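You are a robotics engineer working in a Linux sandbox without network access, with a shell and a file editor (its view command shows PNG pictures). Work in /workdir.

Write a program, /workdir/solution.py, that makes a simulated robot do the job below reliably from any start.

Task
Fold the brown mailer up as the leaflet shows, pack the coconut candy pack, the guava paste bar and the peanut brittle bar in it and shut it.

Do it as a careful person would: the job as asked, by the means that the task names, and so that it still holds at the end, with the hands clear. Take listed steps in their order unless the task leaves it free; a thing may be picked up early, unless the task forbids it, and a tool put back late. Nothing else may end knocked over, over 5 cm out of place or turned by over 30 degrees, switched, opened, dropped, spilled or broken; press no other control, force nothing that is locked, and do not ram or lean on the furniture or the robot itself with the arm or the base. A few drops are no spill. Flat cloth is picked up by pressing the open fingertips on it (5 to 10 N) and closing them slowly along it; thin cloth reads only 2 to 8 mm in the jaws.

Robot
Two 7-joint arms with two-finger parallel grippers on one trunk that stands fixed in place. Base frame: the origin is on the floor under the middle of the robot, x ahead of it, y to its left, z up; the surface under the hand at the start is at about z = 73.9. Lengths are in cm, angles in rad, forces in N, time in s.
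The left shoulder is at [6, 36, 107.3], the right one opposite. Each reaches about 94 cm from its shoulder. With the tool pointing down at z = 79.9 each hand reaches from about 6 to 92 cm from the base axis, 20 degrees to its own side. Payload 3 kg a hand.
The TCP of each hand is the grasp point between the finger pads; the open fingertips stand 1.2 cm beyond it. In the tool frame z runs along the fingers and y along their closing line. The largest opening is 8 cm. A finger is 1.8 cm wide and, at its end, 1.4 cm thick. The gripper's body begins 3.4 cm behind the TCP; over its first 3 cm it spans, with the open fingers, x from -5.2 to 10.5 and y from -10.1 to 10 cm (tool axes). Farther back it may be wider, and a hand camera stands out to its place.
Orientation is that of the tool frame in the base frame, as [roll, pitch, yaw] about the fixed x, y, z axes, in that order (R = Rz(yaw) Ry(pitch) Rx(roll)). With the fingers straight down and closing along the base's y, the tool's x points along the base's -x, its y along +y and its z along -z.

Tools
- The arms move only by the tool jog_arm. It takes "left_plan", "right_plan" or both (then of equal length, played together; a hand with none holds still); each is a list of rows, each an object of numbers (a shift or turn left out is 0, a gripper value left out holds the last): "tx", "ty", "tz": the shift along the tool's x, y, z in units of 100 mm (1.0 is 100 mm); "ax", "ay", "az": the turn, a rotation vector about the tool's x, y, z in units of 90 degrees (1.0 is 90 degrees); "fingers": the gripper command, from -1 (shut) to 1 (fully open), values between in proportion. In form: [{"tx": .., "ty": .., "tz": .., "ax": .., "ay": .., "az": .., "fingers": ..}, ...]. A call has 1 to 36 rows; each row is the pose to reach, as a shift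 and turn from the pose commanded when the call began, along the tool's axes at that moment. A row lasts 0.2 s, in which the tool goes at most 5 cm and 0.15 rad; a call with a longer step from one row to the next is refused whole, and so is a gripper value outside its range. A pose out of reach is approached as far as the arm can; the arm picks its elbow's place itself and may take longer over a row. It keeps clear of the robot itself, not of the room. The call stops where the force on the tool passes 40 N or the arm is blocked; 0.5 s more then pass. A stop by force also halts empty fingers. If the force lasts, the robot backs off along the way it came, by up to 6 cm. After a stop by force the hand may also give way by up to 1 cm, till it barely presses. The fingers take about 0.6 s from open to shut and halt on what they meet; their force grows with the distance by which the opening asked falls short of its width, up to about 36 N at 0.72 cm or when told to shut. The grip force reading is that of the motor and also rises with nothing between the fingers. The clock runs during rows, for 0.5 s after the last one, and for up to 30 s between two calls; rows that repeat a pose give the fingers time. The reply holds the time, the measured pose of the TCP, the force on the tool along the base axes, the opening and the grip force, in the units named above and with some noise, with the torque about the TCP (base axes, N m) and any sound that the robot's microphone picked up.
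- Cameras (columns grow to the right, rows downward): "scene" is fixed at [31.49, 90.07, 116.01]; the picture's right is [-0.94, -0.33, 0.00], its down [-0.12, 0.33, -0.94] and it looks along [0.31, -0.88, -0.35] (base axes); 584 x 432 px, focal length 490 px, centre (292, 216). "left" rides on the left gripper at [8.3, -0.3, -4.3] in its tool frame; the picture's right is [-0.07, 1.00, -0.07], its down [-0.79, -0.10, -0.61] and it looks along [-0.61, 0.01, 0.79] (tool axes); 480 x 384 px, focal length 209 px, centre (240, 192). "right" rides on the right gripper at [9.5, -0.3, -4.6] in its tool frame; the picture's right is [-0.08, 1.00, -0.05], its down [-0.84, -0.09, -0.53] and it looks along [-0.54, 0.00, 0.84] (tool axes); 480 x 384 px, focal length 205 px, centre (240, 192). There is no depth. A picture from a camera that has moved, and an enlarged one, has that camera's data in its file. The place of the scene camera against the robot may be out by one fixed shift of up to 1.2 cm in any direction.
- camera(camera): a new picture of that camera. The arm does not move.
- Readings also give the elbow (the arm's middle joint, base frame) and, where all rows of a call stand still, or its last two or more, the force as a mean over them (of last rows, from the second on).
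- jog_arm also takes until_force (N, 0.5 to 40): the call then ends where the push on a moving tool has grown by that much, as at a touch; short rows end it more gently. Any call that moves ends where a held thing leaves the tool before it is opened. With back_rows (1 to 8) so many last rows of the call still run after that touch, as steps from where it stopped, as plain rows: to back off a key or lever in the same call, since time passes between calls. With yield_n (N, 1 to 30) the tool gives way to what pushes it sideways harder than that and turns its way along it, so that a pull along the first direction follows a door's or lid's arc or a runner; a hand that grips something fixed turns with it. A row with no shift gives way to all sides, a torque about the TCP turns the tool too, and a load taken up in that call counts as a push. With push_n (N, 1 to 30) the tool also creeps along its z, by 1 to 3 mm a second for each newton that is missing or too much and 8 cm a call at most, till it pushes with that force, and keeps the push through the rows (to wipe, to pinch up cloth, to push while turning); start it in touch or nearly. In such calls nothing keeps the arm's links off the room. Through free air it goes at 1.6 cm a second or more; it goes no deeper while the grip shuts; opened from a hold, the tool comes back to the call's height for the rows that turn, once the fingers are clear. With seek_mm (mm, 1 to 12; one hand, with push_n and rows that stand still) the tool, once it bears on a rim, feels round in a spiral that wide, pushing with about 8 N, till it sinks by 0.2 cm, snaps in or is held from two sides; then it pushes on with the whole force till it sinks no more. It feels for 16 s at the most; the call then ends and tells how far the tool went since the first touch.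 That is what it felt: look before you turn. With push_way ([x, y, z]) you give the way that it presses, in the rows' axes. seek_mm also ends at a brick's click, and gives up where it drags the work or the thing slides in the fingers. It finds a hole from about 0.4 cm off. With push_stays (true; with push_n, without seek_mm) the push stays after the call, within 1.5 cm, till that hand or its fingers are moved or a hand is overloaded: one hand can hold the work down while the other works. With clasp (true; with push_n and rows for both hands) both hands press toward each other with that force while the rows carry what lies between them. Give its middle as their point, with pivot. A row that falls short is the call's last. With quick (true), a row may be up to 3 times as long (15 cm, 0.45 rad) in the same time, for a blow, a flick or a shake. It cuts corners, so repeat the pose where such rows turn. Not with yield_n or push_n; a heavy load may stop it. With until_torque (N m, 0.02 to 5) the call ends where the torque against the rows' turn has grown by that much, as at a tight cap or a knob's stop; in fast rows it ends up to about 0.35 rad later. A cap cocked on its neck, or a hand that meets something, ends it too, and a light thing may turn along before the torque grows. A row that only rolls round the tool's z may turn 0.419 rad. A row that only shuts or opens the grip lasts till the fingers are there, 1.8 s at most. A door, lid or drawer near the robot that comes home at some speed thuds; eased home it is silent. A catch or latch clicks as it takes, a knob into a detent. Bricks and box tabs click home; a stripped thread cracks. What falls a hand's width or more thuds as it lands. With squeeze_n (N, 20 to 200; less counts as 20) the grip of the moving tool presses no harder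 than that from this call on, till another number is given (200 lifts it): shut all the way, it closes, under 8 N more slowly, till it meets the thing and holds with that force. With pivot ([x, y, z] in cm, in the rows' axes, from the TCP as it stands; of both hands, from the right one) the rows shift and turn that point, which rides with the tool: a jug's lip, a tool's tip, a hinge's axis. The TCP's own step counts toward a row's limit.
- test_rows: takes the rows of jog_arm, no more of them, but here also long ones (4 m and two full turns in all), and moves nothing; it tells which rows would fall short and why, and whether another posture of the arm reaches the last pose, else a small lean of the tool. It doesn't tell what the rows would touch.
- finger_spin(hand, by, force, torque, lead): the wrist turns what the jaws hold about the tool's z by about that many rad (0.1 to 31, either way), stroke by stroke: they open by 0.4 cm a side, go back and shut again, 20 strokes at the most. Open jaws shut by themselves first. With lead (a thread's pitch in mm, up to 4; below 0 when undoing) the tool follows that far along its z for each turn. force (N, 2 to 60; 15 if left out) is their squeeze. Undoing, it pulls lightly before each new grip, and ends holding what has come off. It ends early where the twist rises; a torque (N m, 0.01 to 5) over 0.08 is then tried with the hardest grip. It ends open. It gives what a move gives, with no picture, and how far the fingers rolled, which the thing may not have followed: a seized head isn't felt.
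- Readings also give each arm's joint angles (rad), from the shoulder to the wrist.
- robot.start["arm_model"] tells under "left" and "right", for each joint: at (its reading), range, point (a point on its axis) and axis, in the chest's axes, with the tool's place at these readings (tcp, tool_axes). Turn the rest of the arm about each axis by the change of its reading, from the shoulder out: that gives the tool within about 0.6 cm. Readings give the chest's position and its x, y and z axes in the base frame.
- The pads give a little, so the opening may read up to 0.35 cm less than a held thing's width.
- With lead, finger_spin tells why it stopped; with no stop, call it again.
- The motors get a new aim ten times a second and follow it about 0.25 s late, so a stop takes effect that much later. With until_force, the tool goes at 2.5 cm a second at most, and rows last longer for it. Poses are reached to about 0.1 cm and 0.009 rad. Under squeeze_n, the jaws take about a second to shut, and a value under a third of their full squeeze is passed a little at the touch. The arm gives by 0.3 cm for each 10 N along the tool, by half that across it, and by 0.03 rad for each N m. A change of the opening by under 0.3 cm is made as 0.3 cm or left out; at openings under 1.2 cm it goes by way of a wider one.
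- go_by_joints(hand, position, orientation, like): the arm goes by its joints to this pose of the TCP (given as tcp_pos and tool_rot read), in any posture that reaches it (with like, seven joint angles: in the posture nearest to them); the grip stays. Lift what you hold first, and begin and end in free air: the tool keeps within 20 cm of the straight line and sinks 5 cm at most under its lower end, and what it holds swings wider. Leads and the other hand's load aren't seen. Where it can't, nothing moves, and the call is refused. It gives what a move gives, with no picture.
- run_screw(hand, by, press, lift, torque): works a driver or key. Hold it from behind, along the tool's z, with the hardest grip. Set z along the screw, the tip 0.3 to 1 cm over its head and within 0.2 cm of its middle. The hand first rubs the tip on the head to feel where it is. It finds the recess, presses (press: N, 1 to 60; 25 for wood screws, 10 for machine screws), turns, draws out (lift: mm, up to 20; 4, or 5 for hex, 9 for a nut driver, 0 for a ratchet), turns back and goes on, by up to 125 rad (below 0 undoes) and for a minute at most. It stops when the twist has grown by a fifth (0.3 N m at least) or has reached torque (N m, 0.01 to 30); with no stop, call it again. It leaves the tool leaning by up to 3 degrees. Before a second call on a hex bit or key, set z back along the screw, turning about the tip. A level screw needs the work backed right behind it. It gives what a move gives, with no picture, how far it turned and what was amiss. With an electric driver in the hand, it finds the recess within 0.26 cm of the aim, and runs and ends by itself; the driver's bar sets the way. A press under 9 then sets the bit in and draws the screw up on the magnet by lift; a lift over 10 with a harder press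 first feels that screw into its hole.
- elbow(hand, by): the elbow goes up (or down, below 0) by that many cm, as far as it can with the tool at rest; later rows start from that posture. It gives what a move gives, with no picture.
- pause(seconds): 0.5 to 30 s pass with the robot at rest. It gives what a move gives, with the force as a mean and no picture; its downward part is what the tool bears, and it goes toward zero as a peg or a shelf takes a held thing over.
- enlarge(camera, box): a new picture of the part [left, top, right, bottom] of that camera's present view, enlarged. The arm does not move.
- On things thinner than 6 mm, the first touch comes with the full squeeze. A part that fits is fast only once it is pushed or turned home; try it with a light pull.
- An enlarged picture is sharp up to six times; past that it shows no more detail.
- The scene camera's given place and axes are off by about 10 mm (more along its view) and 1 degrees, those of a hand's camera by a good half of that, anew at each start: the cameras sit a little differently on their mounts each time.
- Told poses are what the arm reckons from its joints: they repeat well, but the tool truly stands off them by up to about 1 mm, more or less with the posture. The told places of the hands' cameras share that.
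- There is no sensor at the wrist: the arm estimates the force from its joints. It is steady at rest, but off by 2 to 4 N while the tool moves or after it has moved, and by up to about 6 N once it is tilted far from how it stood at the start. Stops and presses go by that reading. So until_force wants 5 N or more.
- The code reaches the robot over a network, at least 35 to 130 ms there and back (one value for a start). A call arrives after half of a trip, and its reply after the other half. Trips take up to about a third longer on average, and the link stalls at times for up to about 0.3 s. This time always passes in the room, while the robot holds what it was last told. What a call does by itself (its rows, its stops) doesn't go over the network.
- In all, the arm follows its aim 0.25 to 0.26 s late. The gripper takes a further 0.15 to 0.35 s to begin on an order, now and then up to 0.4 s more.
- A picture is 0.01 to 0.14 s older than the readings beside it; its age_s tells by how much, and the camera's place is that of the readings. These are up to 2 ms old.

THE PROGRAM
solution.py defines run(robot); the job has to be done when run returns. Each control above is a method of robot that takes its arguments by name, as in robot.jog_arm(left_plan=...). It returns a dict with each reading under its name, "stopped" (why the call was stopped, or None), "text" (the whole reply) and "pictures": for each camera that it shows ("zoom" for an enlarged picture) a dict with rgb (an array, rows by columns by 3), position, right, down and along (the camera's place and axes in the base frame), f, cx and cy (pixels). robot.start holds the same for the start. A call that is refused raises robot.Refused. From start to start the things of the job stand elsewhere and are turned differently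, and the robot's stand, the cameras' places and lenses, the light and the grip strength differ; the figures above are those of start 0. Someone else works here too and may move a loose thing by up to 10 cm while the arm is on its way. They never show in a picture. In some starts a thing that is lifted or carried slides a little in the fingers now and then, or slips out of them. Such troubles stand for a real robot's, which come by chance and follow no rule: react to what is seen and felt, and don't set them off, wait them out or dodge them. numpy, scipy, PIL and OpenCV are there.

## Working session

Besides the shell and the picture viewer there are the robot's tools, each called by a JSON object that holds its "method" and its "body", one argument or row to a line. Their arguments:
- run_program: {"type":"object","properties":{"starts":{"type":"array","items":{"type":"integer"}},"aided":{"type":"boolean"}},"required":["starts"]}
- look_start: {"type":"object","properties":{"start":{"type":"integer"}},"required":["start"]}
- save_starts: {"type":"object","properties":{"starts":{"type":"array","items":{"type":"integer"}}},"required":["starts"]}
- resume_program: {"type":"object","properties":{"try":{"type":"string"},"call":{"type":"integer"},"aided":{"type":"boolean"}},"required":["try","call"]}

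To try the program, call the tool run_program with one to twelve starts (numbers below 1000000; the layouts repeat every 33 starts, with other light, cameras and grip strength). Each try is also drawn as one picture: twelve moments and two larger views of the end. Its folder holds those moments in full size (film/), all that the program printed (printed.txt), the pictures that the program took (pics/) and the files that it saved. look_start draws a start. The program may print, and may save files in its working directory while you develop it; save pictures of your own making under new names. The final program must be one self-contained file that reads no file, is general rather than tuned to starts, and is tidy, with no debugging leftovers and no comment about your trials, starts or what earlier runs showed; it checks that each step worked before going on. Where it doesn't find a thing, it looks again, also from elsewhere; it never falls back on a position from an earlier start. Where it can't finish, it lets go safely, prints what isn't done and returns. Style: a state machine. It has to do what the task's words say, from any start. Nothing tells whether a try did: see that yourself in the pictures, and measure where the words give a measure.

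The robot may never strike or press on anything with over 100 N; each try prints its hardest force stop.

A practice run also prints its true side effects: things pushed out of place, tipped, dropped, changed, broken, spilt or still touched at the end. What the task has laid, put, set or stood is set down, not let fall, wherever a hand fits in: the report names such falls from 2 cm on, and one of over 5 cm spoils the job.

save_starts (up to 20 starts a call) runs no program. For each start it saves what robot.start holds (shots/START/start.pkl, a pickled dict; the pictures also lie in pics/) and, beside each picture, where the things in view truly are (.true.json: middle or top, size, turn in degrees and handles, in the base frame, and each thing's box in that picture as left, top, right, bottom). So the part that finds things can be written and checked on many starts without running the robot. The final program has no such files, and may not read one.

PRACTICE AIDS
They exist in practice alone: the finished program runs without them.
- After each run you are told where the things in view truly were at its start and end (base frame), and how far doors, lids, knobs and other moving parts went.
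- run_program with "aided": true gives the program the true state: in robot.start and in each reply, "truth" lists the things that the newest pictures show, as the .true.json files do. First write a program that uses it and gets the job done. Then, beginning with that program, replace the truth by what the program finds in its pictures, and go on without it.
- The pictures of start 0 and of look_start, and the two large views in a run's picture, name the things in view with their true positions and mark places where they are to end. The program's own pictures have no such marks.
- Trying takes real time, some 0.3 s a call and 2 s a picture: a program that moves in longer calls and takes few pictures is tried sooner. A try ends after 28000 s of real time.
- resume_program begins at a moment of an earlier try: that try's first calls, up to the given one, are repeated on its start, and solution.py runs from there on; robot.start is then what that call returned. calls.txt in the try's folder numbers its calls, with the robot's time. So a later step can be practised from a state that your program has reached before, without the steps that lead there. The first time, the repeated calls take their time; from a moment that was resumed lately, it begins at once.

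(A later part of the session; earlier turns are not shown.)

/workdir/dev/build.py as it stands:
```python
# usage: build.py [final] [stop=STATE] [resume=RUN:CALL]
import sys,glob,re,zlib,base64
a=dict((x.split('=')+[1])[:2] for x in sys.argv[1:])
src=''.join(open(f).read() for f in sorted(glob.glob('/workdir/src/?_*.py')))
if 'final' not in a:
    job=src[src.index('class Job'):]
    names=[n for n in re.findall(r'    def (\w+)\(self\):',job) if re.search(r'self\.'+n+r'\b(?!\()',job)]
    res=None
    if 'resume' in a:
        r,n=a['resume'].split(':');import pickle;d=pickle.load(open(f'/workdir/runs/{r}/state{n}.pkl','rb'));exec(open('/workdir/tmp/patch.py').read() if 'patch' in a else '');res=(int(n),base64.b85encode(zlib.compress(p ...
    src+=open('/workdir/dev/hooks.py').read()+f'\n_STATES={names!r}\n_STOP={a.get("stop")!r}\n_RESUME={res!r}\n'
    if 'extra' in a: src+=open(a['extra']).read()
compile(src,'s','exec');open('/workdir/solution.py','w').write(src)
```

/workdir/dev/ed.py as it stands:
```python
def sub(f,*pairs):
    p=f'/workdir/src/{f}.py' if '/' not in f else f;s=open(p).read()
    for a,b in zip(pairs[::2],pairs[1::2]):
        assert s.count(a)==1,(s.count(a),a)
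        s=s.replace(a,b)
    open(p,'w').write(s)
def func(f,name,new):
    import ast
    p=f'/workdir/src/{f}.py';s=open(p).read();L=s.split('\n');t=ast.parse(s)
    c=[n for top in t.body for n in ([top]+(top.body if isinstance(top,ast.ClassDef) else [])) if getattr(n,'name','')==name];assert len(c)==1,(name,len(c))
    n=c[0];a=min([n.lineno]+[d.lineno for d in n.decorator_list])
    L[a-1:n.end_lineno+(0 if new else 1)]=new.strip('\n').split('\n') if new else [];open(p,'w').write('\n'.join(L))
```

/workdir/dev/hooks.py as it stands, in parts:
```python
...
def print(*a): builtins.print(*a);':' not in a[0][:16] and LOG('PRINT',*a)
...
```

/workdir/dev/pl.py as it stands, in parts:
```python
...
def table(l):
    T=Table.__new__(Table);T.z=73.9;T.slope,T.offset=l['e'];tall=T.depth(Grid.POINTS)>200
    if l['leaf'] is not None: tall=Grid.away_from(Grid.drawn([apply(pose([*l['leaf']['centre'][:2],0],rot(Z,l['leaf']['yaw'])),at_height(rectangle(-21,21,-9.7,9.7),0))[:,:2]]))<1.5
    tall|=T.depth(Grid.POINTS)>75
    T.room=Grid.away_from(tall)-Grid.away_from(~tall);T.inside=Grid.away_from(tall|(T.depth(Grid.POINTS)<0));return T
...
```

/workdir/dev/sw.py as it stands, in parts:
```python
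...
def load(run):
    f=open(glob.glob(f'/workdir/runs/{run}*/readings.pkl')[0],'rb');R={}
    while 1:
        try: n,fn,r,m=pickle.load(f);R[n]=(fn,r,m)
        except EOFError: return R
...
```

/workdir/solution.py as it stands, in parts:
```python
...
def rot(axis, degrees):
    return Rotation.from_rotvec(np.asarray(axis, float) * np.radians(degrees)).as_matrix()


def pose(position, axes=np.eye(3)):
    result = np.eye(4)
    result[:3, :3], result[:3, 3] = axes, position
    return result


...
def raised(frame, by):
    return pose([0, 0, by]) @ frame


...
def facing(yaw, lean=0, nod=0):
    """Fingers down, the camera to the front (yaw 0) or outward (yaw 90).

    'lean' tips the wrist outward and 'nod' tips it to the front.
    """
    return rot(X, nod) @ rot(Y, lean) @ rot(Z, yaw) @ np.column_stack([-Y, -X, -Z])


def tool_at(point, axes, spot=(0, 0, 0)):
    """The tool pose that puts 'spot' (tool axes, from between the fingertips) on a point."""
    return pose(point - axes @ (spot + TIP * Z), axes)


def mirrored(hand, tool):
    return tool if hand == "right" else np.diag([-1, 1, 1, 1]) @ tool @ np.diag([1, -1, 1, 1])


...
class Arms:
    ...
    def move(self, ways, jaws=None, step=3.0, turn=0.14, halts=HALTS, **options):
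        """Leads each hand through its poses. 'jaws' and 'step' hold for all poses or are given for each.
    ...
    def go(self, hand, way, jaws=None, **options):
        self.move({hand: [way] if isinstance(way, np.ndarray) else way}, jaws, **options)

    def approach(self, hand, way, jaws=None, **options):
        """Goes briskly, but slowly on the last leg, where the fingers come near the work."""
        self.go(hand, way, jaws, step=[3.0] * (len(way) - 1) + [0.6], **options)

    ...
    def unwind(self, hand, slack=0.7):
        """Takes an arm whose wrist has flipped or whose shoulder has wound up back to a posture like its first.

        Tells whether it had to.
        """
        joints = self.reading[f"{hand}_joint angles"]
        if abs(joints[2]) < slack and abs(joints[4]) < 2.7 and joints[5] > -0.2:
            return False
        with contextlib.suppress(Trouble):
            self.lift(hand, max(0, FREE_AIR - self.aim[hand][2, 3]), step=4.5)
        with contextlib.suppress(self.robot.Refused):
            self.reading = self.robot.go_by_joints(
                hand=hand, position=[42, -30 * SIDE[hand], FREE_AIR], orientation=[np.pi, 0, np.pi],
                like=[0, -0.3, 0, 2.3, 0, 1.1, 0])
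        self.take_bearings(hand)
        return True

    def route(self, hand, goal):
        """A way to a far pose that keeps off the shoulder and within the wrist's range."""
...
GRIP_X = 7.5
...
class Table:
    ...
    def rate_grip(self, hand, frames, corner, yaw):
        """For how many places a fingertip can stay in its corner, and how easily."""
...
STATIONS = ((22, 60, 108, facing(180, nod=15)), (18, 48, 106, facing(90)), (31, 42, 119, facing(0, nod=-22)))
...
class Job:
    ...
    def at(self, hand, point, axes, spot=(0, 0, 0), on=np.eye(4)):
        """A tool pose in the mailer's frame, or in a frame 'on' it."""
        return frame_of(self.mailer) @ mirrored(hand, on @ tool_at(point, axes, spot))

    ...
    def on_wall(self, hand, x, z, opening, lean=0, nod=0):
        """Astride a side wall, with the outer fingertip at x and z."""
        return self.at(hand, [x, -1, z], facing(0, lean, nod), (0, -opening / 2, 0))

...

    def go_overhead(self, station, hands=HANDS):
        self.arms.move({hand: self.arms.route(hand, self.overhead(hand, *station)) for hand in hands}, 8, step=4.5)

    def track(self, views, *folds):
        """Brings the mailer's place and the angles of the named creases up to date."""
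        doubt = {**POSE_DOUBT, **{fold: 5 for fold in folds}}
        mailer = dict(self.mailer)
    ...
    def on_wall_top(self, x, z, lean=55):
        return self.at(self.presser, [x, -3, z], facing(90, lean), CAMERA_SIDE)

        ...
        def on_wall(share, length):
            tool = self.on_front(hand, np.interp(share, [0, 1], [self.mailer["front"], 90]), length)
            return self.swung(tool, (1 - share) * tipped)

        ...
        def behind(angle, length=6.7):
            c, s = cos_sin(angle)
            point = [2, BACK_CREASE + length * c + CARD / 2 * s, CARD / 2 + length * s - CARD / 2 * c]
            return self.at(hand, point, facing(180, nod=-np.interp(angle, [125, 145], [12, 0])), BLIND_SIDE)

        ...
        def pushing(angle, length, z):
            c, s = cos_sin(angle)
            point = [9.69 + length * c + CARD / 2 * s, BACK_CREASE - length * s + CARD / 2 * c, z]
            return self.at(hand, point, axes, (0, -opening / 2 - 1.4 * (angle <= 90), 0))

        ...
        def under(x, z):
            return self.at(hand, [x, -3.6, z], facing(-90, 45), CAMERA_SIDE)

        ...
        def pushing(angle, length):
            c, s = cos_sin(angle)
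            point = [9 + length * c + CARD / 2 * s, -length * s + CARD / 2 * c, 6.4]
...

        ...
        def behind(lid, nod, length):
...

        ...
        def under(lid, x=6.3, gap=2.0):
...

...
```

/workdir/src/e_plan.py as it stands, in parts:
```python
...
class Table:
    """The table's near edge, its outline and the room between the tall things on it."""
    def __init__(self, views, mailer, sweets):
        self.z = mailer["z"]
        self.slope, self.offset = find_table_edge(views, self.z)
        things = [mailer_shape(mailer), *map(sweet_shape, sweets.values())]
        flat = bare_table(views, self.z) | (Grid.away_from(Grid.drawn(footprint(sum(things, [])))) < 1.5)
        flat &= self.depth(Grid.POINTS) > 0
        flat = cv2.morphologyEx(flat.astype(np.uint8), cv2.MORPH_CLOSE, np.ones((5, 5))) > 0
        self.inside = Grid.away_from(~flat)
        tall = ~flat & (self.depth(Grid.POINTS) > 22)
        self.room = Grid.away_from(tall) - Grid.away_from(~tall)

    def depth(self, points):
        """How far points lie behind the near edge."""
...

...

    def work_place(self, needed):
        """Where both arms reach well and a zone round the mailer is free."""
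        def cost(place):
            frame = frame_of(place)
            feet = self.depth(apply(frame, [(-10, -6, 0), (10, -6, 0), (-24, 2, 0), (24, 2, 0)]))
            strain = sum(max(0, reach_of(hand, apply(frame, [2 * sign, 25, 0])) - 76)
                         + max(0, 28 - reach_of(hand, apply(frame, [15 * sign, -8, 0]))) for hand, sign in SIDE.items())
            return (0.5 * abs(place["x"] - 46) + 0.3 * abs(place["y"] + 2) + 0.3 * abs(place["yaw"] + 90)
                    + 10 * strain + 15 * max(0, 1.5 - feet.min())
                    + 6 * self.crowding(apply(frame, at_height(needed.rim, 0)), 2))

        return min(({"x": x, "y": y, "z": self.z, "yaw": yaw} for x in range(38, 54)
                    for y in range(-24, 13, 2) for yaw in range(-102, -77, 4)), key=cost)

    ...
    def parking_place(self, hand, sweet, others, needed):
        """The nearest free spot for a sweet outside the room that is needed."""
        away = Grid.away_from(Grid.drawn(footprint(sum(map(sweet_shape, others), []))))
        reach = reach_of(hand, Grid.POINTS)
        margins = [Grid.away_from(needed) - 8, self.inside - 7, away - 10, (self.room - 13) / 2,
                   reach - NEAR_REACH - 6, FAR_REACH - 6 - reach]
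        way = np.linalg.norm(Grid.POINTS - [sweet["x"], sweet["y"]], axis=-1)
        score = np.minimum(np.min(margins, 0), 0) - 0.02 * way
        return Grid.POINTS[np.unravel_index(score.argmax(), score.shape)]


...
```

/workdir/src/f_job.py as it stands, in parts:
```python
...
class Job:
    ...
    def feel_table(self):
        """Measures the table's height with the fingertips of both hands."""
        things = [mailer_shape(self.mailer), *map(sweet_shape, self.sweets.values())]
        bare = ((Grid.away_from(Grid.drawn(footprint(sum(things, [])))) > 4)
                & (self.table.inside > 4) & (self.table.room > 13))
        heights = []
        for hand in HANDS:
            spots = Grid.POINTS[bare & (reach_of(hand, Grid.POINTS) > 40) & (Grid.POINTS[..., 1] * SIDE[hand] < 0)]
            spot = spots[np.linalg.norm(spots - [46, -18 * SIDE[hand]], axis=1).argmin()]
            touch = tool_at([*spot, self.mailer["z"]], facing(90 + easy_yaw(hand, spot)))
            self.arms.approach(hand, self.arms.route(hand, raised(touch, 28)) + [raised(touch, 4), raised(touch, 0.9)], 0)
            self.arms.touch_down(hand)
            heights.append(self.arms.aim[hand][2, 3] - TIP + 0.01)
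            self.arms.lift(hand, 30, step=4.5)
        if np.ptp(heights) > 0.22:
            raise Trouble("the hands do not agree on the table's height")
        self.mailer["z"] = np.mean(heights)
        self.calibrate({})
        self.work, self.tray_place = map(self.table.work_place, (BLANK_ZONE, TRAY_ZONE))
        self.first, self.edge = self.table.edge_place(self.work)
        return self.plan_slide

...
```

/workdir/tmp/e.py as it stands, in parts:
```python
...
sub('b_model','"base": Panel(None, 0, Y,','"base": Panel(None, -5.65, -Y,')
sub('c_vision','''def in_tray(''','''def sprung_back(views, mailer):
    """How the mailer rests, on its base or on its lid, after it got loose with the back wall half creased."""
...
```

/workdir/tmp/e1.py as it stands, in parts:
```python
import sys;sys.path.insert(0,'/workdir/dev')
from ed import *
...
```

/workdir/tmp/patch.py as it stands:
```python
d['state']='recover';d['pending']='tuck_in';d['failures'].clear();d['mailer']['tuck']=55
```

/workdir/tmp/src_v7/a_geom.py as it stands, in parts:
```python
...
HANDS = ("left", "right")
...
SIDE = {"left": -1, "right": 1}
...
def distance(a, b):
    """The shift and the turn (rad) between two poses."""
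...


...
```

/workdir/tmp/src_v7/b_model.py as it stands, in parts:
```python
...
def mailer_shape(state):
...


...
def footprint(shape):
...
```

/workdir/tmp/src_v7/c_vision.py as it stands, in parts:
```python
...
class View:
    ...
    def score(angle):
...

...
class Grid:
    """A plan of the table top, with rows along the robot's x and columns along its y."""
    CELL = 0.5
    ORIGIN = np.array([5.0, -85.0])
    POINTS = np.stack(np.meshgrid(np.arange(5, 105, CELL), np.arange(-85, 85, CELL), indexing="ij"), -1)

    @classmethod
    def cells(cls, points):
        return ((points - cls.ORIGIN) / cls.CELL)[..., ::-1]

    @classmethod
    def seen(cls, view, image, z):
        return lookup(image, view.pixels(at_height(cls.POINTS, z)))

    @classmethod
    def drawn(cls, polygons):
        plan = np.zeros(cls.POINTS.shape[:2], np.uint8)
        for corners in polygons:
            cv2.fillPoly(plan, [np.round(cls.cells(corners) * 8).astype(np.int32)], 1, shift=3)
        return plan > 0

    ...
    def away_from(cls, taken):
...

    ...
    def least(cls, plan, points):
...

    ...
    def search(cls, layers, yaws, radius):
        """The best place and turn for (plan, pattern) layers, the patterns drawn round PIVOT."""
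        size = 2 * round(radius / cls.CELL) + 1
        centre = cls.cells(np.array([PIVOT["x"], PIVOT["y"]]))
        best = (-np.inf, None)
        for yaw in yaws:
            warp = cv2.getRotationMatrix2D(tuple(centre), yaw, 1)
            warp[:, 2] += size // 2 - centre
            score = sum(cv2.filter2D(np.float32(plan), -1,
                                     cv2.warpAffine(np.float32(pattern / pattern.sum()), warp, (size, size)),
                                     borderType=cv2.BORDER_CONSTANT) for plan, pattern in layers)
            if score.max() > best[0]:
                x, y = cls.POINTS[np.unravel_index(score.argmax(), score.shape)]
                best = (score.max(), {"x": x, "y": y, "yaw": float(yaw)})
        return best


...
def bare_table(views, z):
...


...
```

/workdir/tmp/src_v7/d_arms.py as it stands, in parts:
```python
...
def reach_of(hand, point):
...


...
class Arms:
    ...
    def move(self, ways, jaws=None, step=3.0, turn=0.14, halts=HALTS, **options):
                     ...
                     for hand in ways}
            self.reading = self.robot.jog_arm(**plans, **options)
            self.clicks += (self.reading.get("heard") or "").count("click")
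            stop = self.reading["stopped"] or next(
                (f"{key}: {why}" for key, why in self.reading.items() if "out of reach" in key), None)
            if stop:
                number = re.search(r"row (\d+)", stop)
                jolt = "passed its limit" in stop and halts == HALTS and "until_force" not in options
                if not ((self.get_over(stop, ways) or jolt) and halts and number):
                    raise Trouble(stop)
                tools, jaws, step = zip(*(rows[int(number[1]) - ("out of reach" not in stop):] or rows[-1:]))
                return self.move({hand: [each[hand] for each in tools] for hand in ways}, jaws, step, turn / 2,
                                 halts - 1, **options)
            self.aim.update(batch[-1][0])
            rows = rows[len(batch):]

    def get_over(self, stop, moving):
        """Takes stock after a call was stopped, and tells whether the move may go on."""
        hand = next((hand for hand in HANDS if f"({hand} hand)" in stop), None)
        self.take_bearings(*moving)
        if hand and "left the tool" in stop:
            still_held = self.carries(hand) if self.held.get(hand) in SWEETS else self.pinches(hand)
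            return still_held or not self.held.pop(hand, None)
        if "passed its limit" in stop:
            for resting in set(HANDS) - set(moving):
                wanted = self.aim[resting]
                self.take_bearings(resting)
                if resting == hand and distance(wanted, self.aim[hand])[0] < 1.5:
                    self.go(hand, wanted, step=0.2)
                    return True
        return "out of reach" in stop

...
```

```bash
cd /workdir && cat > tmp/e2.py <<'EOF'
import sys;sys.path.insert(0,'/workdir/dev')
from ed import *
sub('f_job','''            spots = Grid.POINTS[bare & (reach_of(hand, Grid.POINTS) > 40) & (Grid.POINTS[..., 1] * SIDE[hand] < 0)]
            spot = spots[np.linalg.norm(spots - [46, -18 * SIDE[hand]], axis=1).argmin()]
''','''            spot = self.table.bare_spot(hand, things)
''','''        things = [mailer_shape(self.mailer), *map(sweet_shape, self.sweets.values())]
        bare = ((Grid.away_from(Grid.drawn(footprint(sum(things, [])))) > 4)
                & (self.table.inside > 4) & (self.table.room > 13))
        heights = []
''','''        heights = []
''','self.table.bare_spot(hand, things)','self.table.bare_spot(hand)')
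sub('e_plan','''        things = [mailer_shape(mailer), *map(sweet_shape, sweets.values())]
        flat = bare_table(views, self.z) | (Grid.away_from(Grid.drawn(footprint(sum(things, [])))) < 1.5)
        flat &= self.depth(Grid.POINTS) > 0
''','''        things = sum(map(sweet_shape, sweets.values()), mailer_shape(mailer))
        self.off_things = Grid.away_from(Grid.drawn(footprint(things)))
        flat = (bare_table(views, self.z) | (self.off_things < 1.5)) & (self.depth(Grid.POINTS) > 0)
''','''    def work_place(self''','''    def bare_spot(self, hand):
        """Where a hand can touch the table with its wrist well bent."""
        reach = reach_of(hand, Grid.POINTS)
        free = (self.off_things > 4) & (self.inside > 4) & (self.room > 13) & (Grid.POINTS[..., 1] * SIDE[hand] < 0)
        return Grid.best(1000 * free - np.linalg.norm(Grid.POINTS - [50, -18 * SIDE[hand]], axis=-1)
                         - 3 * np.maximum(0, 49 - reach))

    def work_place(self''','''        score = np.minimum(np.min(margins, 0), 0) - 0.02 * way
        return Grid.POINTS[np.unravel_index(score.argmax(), score.shape)]
''','''        return Grid.best(np.minimum(np.min(margins, 0), 0) - 0.02 * way)
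''')
sub('c_vision','''    @classmethod
    def search(''','''    @classmethod
    def best(cls, plan):
        return cls.POINTS[np.unravel_index(plan.argmax(), plan.shape)]

    @classmethod
    def search(''','x, y = cls.POINTS[np.unravel_index(score.argmax(), score.shape)]','x, y = cls.best(score)')
EOF
python3 tmp/e2.py; cat > tmp/t12.py <<'EOF'
import glob,pickle
exec(''.join(open(f).read() for f in sorted(glob.glob('/workdir/src/?_*.py'))))
L=pickle.load(open('dev/layouts.pkl','rb'))
print(L[0].keys())
for k,l in L.items():
    T=Table.__new__(Table);t=l['T'];T.__dict__.update(t if isinstance(t,dict) else t.__dict__)
    T.off_things=Grid.away_from(Grid.drawn(footprint(sum(map(sweet_shape,l['S'].values()),mailer_shape(l['m'])))))
    o=[]
    for h in HANDS:
        s=T.bare_spot(h);o.append(f"{s} r{reach_of(h,s):.0f} room{Grid.least(np.float32(T.room),s[None]):.0f}")
    print(k,*o)
EOF
python3 tmp/t12.py 2>&1 | tail -36; ls tmp | head -80 | tr '\n' ' '; python3 -m pyflakes --version; python3 -m pycodestyle --version
```

```text
dict_keys(['m', 'S', 'e', 'leaf'])
Traceback (most recent call last):
  File "/workdir/tmp/t12.py", line 6, in <module>
    T=Table.__new__(Table);t=l['T'];T.__dict__.update(t if isinstance(t,dict) else t.__dict__)
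                             ~^^^^^
KeyError: 'T'
a.png b.png detail.txt e.py e1.py e2.py log.txt o1.txt o2.txt o3.txt o4.txt patch.py sc0.png sc1.png sc2.png src_v1 src_v2 src_v3 src_v4 src_v5 src_v6 src_v7 t1.py t10.py t11.py t12.py t2.py t3.py t4.py t5.py t6.py t7.py t8.py t9.py top.png x1.py x2.py x3.py x4.py 
python3.13: No module named pyflakes
python3.13: No module named pycodestyle
```

```bash
cd /workdir && cat > tmp/t12.py <<'EOF'
import glob,pickle
exec(''.join(open(f).read() for f in sorted(glob.glob('/workdir/src/?_*.py'))))
seen={}
for d in sorted(glob.glob('runs/1[012]?_*')):
    k=int(d.split('start')[1])%33
    fs=sorted(glob.glob(d+'/state*.pkl'),key=lambda f:int(re.findall(r'\d+',f)[-1]))[:3]
    for f in fs:
        s=pickle.load(open(f,'rb'))
        if s['state']=='feel_table':seen[k]=s
for k,s in sorted(seen.items()):
    T=Table.__new__(Table);T.__dict__.update({a:v.astype('f') if isinstance(v,np.ndarray) else v for a,v in s['table'].items()})
    T.off_things=Grid.away_from(Grid.drawn(footprint(sum(map(sweet_shape,s['sweets'].values()),mailer_shape(s['mailer'])))))
    o=[]
    for h in HANDS:
        p=T.bare_spot(h);o.append(f"{p} r{reach_of(h,p):.0f} room{Grid.least(T.room,p[None]):.0f}")
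    print(k,*o)
EOF
python3 tmp/t12.py 2>&1 | tail -36; ls shots | head -40 | tr '\n' ' '; ls pics | head; ls runs | head -5; ls runs/001*/ runs/001*/pics | head -40
```

```text
0 [51.5 17.5] r49 room30 [ 55.  -31.5] r49 room30
1 [54. 27.] r49 room28 [ 54.5 -26. ] r50 room30
2 [54.5 28.5] r49 room14 [ 51.5 -17.5] r49 room30
3 [54.  19.5] r51 room17 [ 55.  -34.5] r49 room30
4 [55. 23.] r51 room30 [ 51.5 -17.5] r49 room30
6 [54.  24.5] r49 room18 [ 54.5 -28.5] r49 room30
7 [65.5 20. ] r62 room14 [ 57.  -19.5] r54 room30
8 [52.  18.5] r49 room18 [ 55.  -31.5] r49 room30
9 [55.5 36.5] r50 room20 [ 51.5 -17.5] r49 room30
10 [37.   0.5] r47 room30 [ 54. -22.] r50 room30
11 [73.5  6. ] r74 room14 [ 52.5 -24. ] r48 room30
12 [54. 25.] r49 room15 [ 65. -30.] r59 room30
13 [52. 14.] r51 room22 [ 52.5 -11.5] r53 room21
14 [51.  16.5] r49 room14 [44.  -3.5] r50 room30
15 [51.  16.5] r49 room13 [ 54.5 -30. ] r49 room30
16 [74. 10.] r73 room14 [ 55. -26.] r50 room30
17 [67.  17.5] r64 room20 [ 51.5 -17.5] r49 room30
18 [52. 19.] r49 room18 [ 55. -34.] r49 room30
19 [49. 18.] r47 room30 [ 52. -19.] r49 room30
20 [55.5 21. ] r52 room18 [ 56.5 -14. ] r55 room16
21 [42.   2.5] r49 room30 [ 51.5 -17.5] r49 room30
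22 [51.5 17.5] r49 room30 [ 55.  -29.5] r49 room30
23 [51.5 17.5] r49 room16 [ 62.5 -26.5] r57 room30
24 [52.5 20.5] r49 room24 [ 57. -32.] r51 room30
25 [54.  23.5] r50 room16 [ 55.5 -21. ] r52 room30
26 [54.  22.5] r50 room26 [ 55. -33.] r49 room29
27 [65. 26.] r60 room15 [ 56.5 -22.5] r52 room30
28 [52.  34.5] r46 room14 [ 54.5 -25.5] r50 room30
29 [56. 26.] r51 room18 [ 53.5 -23. ] r49 room30
30 [73.   5.5] r74 room13 [ 52.5 -22. ] r49 room30
31 [51.5 17.5] r49 room30 [ 57.  -32.5] r51 room30
32 [62.5 26. ] r57 room21 [ 51.5 -17.5] r49 room30
0 1 10 11 12 13 14 15 16 17 18 19 2 20 21 22 23 24 25 26 27 28 29 3 30 31 32 4 5 6 7 8 9 003_start1
004_start27
005_start27
006_start27
007_start27ls: cannot access 'runs/001*/': No such file or directory
ls: cannot access 'runs/001*/pics': No such file or directory
```

```bash
cd /workdir && cat > tmp/e3.py <<'EOF'
import sys;sys.path.insert(0,'/workdir/dev')
from ed import *
func('e_plan','bare_spot','''
    def bare_spot(self, hand):
        """Where a hand can touch the table, if possible far enough out for its wrist to be bent."""
        reach = reach_of(hand, Grid.POINTS)
        free = ((self.off_things > 4) & (self.inside > 4) & (self.room > 13)
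                & (reach > 40) & (Grid.POINTS[..., 1] * SIDE[hand] < 0))
        way = np.linalg.norm(Grid.POINTS - [46, -18 * SIDE[hand]], axis=-1)
        return Grid.best(1000 * free - way - 1.3 * np.maximum(0, 49 - reach))
''')
EOF
python3 tmp/e3.py; python3 tmp/t12.py 2>&1 | sed 's/\[[^]]*\]//g' | tr '\n' ';'; ls runs/003_start1 runs/003_start1/pics | head -40 | tr '\n' ' '; ls runs/004_start27/pics | head -20
```

```text
0  r49 room30  r49 room30;1  r43 room30  r50 room30;2  r49 room14  r49 room30;3  r51 room17  r47 room30;4  r51 room30  r49 room30;6  r49 room18  r49 room30;7  r62 room14  r47 room30;8  r49 room18  r49 room30;9  r50 room20  r49 room30;10  r47 room30  r49 room30;11  r44 room14  r45 room30;12  r45 room24  r41 room30;13  r49 room24  r51 room23;14  r49 room15  r50 room30;15  r49 room14  r42 room30;16  r43 room14  r49 room30;17  r45 room30  r48 room30;18  r49 room18  r49 room30;19  r47 room30  r48 room30;20  r51 room18  r54 room16;21  r49 room30  r49 room30;22  r49 room30  r49 room30;23  r49 room17  r49 room30;24  r49 room24  r51 room30;25  r44 room25  r52 room30;26  r49 room26  r49 room29;27  r60 room15  r52 room30;28  r42 room21  r49 room30;29  r50 room18  r49 room30;30  r45 room14  r47 room30;31  r49 room30  r40 room30;32  r57 room21  r49 room30;runs/003_start1: calls.txt film film.png pics printed.txt solution.py  runs/003_start1/pics: 000_left.json 000_left.png 000_right.json 000_right.png 000_scene.json 000_scene.png 001_zoom.json 001_zoom.png 002_zoom.json 002_zoom.png 003_zoom.json 003_zoom.png 004_zoom.json 004_zoom.png 005_zoom.json 005_zoom.png 006_zoom.json 006_zoom.png 007_zoom.json 007_zoom.png 008_zoom.json 008_zoom.png 009_zoom.json 009_zoom.png 010_zoom.json 010_zoom.png 000_left.json
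000_left.png
000_right.json
000_right.png
000_scene.json
000_scene.png
002_right.json
002_right.png
003_zoom.json
003_zoom.png
004_zoom.json
004_zoom.png
005_zoom.json
005_zoom.png
006_zoom.json
006_zoom.png
007_zoom.json
007_zoom.png
008_zoom.json
008_zoom.png
```

```bash
cd /workdir && python3 - <<'EOF'
from PIL import Image
import glob
fs=sorted(glob.glob('runs/004_start27/pics/*zoom.png'))[:9]
W=Image.new('RGB',(1500,1200),'white')
for i,f in enumerate(fs):
    im=Image.open(f);im.thumbnail((500,400));W.paste(im,(i%3*500,i//3*400))
W.save('tmp/a.png')
EOF
python3 dev/build.py final; awk 'length>120{print FILENAME": "FNR": "length}' src/*.py; python3 - <<'EOF'
import ast,re
s=open('/workdir/solution.py').read();t=ast.parse(s)
names=set()
for n in ast.walk(t):
    if isinstance(n,(ast.FunctionDef,ast.ClassDef)):names.add(n.name)
    if isinstance(n,ast.Name) and isinstance(n.ctx,ast.Store):names.add(n.id)
    if isinstance(n,ast.Attribute) and isinstance(n.ctx,ast.Store):names.add(n.attr)
print([n for n in names if len(re.findall(r'\b'+n+r'\b',s))<2])
for f in ast.walk(t):
    if isinstance(f,ast.FunctionDef):
        st={n.id for n in ast.walk(f) if isinstance(n,ast.Name) and isinstance(n.ctx,ast.Store)}|{a.arg for a in f.args.args};ld={n.id for n in ast.walk(f) if isinstance(n,ast.Name) and isinstance(n.ctx,ast.Load)}
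        if st-ld-{'_'}:print(f.name,st-ld)
EOF
```

```text
src/c_vision.py: 184: 121
src/e_plan.py: 106: 123
src/f_job.py: 267: 123
src/f_job.py: 441: 122
src/f_job.py: 592: 125
src/f_job.py: 682: 122
src/f_job.py: 721: 123
src/f_job.py: 752: 123
src/f_job.py: 879: 121
[]
overhead {'self'}
```

View /workdir/tmp/a.png

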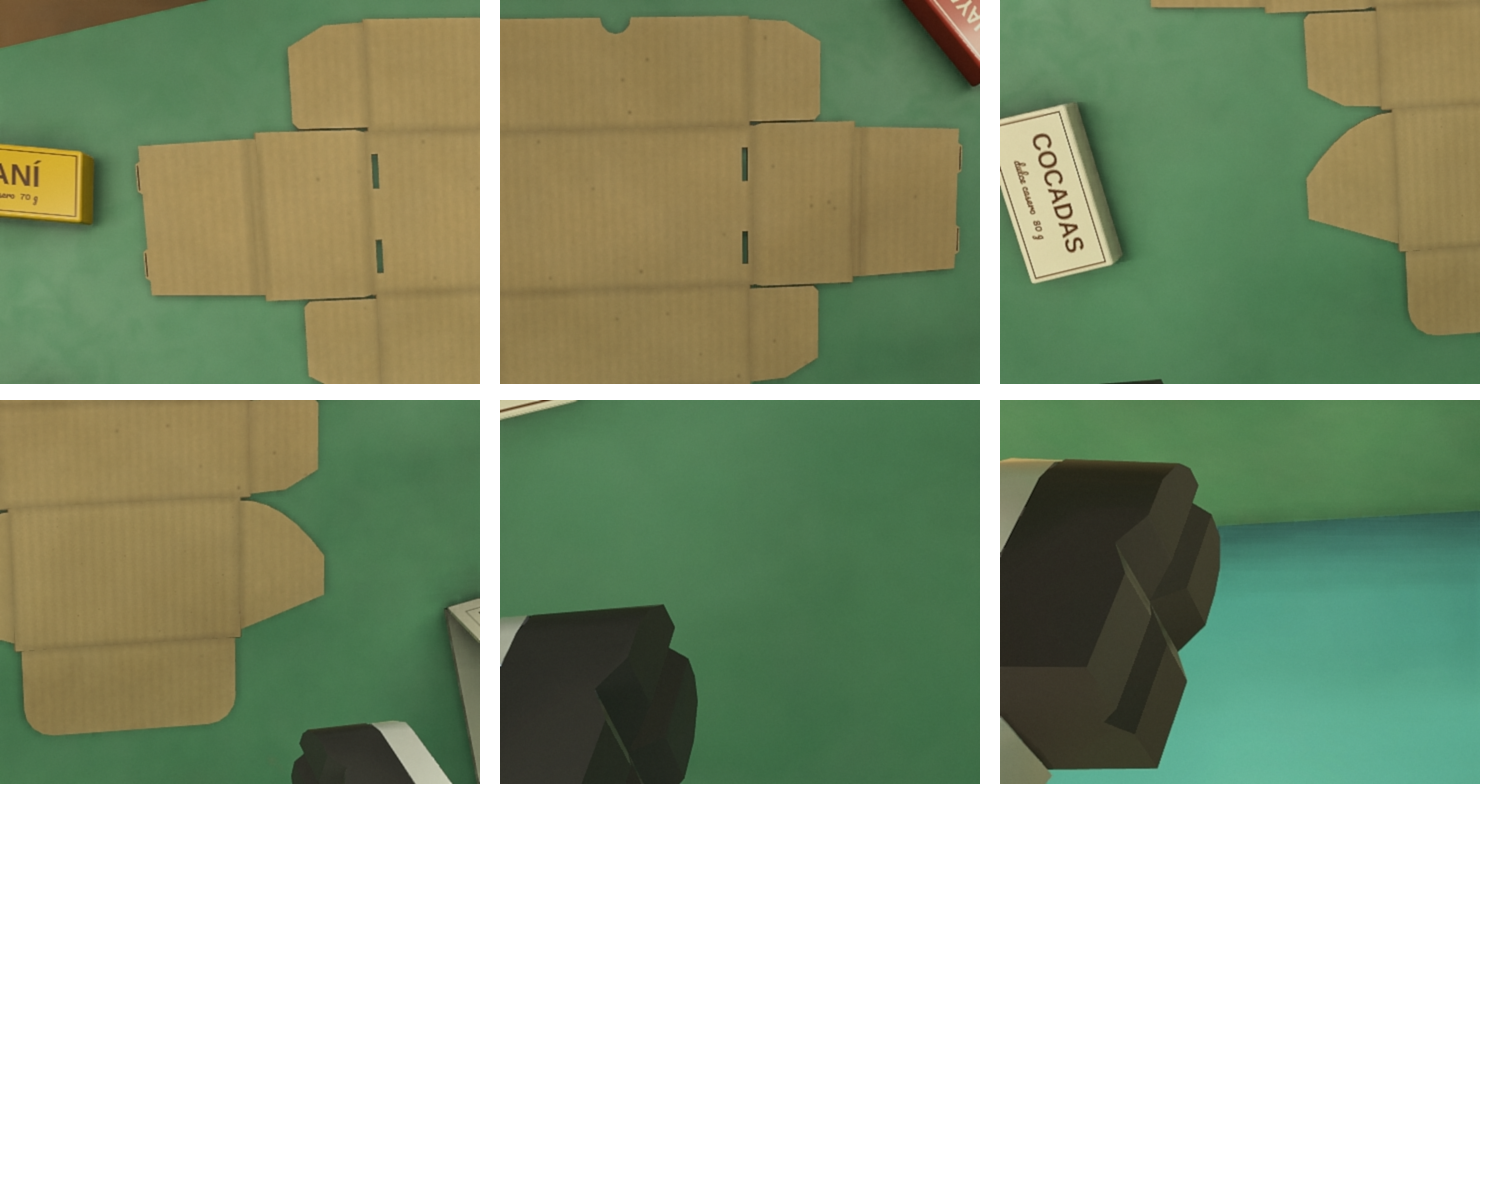

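```bash
cd /workdir && python3 - <<'EOF'
from PIL import Image
import glob
fs=sorted(glob.glob('runs/003_start1/pics/*zoom.png'))[:10]
W=Image.new('RGB',(1200,400),'white')
for i,f in enumerate(fs):
    im=Image.open(f);im.thumbnail((240,200));W.paste(im,(i%5*240,i//5*200))
W.save('tmp/a.png')
EOF
ls runs | head -12 | tr '\n' ' '; ls runs/121_start94/pics | head -30 | tr '\n' ' '; python3 -c "
import pickle;L=pickle.load(open('dev/layouts.pkl','rb'));print(L[0]['leaf'],L[28]['leaf'])"
```

```text
003_start1 004_start27 005_start27 006_start27 007_start27 008_start27 009_start27 010_start27 011_start27 012_start27 013_start23 014_start23 000_left.json 000_left.png 000_right.json 000_right.png 000_scene.json 000_scene.png 004_left.json 004_left.png 005_right.json 005_right.png 007_left.json 007_left.png 008_right.json 008_right.png 011_left.json 011_left.png 012_right.json 012_right.png 033_left.json 033_left.png 034_right.json 034_right.png 037_right.json 037_right.png 040_right.json 040_right.png 042_right.json 042_right.png 055_left.json 055_left.png None None
```

View /workdir/tmp/a.png

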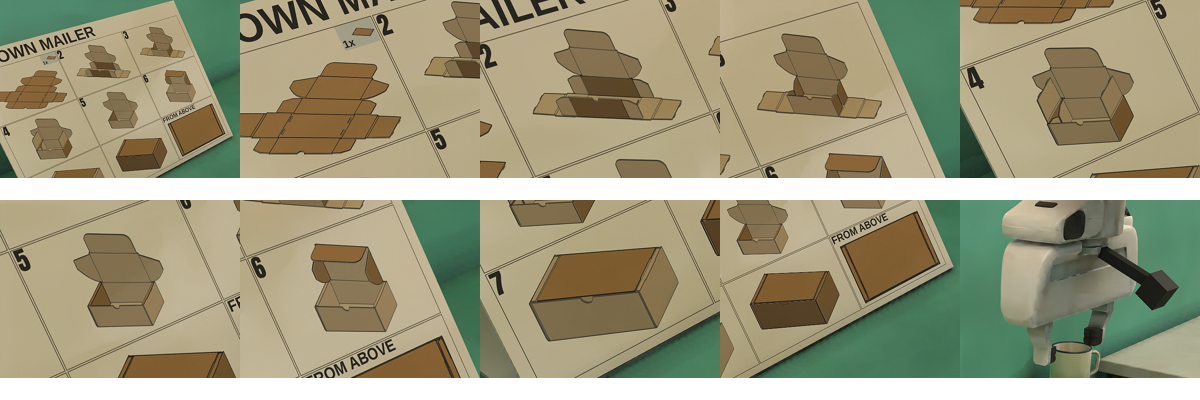

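```bash
cd /workdir && grep -n "overhead(" src/*.py | grep -v go_overhead; awk 'length>120{print FILENAME": "FNR": "$0}' src/*.py
```

```text
src/f_job.py:81:    def overhead(self, hand, aside, ahead, z, axes):
src/f_job.py:140:        self.arms.move({hand: self.arms.route(hand, self.overhead(hand, *station)) for hand in hands}, 8, step=4.5)
src/c_vision.py: 184:         places = [{**mailer, "x": mailer["x"] + i * shift, "y": mailer["y"] + j * shift, "yaw": mailer["yaw"] + k * turn}
src/e_plan.py: 106:             counts, eases, yaws = zip(*(max((*self.rate_grip(hand, frames, corner, yaw), yaw) for yaw in (0, 90, 180, 270))
src/f_job.py: 267:             self.arms.approach(self.presser, [self.on_wall_top(*place) for place in ((18, 14, 35), (13, 10), (9.55, 8.4))],
src/f_job.py: 441:             self.arms.approach(hand, self.arms.route(hand, raised(touch, 28)) + [raised(touch, 4), raised(touch, 0.9)], 0)
src/f_job.py: 592:         self.arms.go(hand, [self.at(hand, point, facing(90)) for point in ([GRIP_X, -8, 5], [GRIP_X, -8, 11], [18, -3, 19])],
src/f_job.py: 682:         self.arms.go(hand, [pushing(*place) for place in ((60, 4.5, 4.6), (75, 4.3, 5.0), (90, 4.1, 5.2), (105, 2.6, 5.4),
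src/f_job.py: 721:         self.arms.approach(hand, [self.at(hand, [24, -3, 15], facing(-25)), under(27, 9), under(27, 4), under(27, 1.8)], 0)
src/f_job.py: 752:                     self.arms.go(hand, [self.on_wall(hand, 9.97, z, 1, lean) for lean in (12, -4, 0)], step=0.2, turn=0.03)
src/f_job.py: 879:         self.arms.go(hand, [behind(35, -10, 7.6), behind(10, -20, 7.6), self.at(hand, [6, 12, 18], facing(180, nod=-20)),
```

```bash
cd /workdir && cat > tmp/e4.py <<'EOF'
import sys;sys.path.insert(0,'/workdir/dev')
from ed import *
func('f_job','overhead','')
func('f_job','go_overhead','''
    def go_overhead(self, station, hands=HANDS):
        """A station is a viewpoint: how far aside, ahead and high the fingertips are, and the tool's axes."""
        tool, turn = tool_at(station[:3], station[3]), pose([0, 0, 0], rot(Z, -90))
        self.arms.move({hand: self.arms.route(hand, turn @ mirrored(hand, tool)) for hand in hands}, 8, step=4.5)
''')
sub('c_vision','''        places = [{**mailer, "x": mailer["x"] + i * shift, "y": mailer["y"] + j * shift, "yaw": mailer["yaw"] + k * turn}
''','''        x, y, yaw = mailer["x"], mailer["y"], mailer["yaw"]
        places = [{**mailer, "x": x + i * shift, "y": y + j * shift, "yaw": yaw + k * turn}
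''')
sub('e_plan','''            counts, eases, yaws = zip(*(max((*self.rate_grip(hand, frames, corner, yaw), yaw) for yaw in (0, 90, 180, 270))
                                        for hand, corner in pair.items()))
''','''            best = [max((*self.rate_grip(hand, frames, corner, yaw), yaw) for yaw in (0, 90, 180, 270))
                    for hand, corner in pair.items()]
            counts, eases, yaws = zip(*best)
''')
sub('f_job','''            self.arms.approach(self.presser, [self.on_wall_top(*place) for place in ((18, 14, 35), (13, 10), (9.55, 8.4))],
                               1.5)
''','''            way = [self.on_wall_top(*place) for place in ((18, 14, 35), (13, 10), (9.55, 8.4))]
            self.arms.approach(self.presser, way, 1.5)
''','''            self.arms.approach(hand, self.arms.route(hand, raised(touch, 28)) + [raised(touch, 4), raised(touch, 0.9)], 0)
''','''            way = self.arms.route(hand, raised(touch, 28)) + [raised(touch, 4), raised(touch, 0.9)]
            self.arms.approach(hand, way, 0)
''','''        self.arms.go(hand, [self.at(hand, point, facing(90)) for point in ([GRIP_X, -8, 5], [GRIP_X, -8, 11], [18, -3, 19])],
                     step=[0.8, 3, 3])
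''','''        self.arms.go(hand, [self.at(hand, point, facing(90)) for point in (
            [GRIP_X, -8, 5], [GRIP_X, -8, 11], [18, -3, 19])], step=[0.8, 3, 3])
''','''        self.arms.go(hand, [pushing(*place) for place in ((60, 4.5, 4.6), (75, 4.3, 5.0), (90, 4.1, 5.2), (105, 2.6, 5.4),
                                                          (120, 2.6, 5.4), (135, 2.7, 5.3))]
''','''        self.arms.go(hand, [pushing(*place) for place in ((60, 4.5, 4.6), (75, 4.3, 5.0), (90, 4.1, 5.2),
                                                          (105, 2.6, 5.4), (120, 2.6, 5.4), (135, 2.7, 5.3))]
''','''        self.arms.approach(hand, [self.at(hand, [24, -3, 15], facing(-25)), under(27, 9), under(27, 4), under(27, 1.8)], 0)
''','''        self.arms.approach(hand, [self.at(hand, [24, -3, 15], facing(-25))] + [under(27, z) for z in (9, 4, 1.8)], 0)
''','''                with contextlib.suppress(Trouble):
                    self.arms.go(hand, [self.on_wall(hand, 9.97, z, 1, lean) for lean in (12, -4, 0)], step=0.2, turn=0.03)
''','''                rocking = [self.on_wall(hand, 9.97, z, 1, lean) for lean in (12, -4, 0)]
                with contextlib.suppress(Trouble):
                    self.arms.go(hand, rocking, step=0.2, turn=0.03)
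''','''        self.arms.go(hand, [behind(35, -10, 7.6), behind(10, -20, 7.6), self.at(hand, [6, 12, 18], facing(180, nod=-20)),
                            self.at(hand, [19, 10, 22], facing(130))])
''','''        self.arms.go(hand, [behind(35, -10, 7.6), behind(10, -20, 7.6),
                            self.at(hand, [6, 12, 18], facing(180, nod=-20)), self.at(hand, [19, 10, 22], facing(130))])
''')
EOF
python3 tmp/e4.py && python3 dev/build.py final && awk 'length>120{print FILENAME": "FNR}' src/*.py; python3 - <<'EOF'
import sys;sys.path.insert(0,'/workdir')
import solution as s, numpy as np
st=s.STATIONS[0]
print(np.allclose(s.tool_at(st[:3],st[3]),s.tool_at(list(st[:3]),st[3])))
EOF
rm -rf /workdir/__pycache__; grep -n -E "open\(|pickle|truth|LOG" solution.py; wc -l solution.py; cp -r src tmp/src_v8
```

```text
True
1850 solution.py
```

```bash
cd /workdir && cat > tmp/e5.py <<'EOF'
import sys;sys.path.insert(0,'/workdir/dev')
from ed import *
sub('d_arms','self.get_over(stop, ways) or','self.get_over(stop, ways, halts) or','def get_over(self, stop, moving):','def get_over(self, stop, moving, halts):',
'''                if resting == hand and distance(wanted, self.aim[hand])[0] < 1.5:
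                    self.go(hand, wanted, step=0.2)
''','''                if resting == hand and halts and distance(wanted, self.aim[hand])[0] < 1.5:
                    self.go(hand, wanted, step=0.2, halts=halts - 1)
''')
EOF
python3 tmp/e5.py && python3 dev/build.py final
```

```text
(no output)
```

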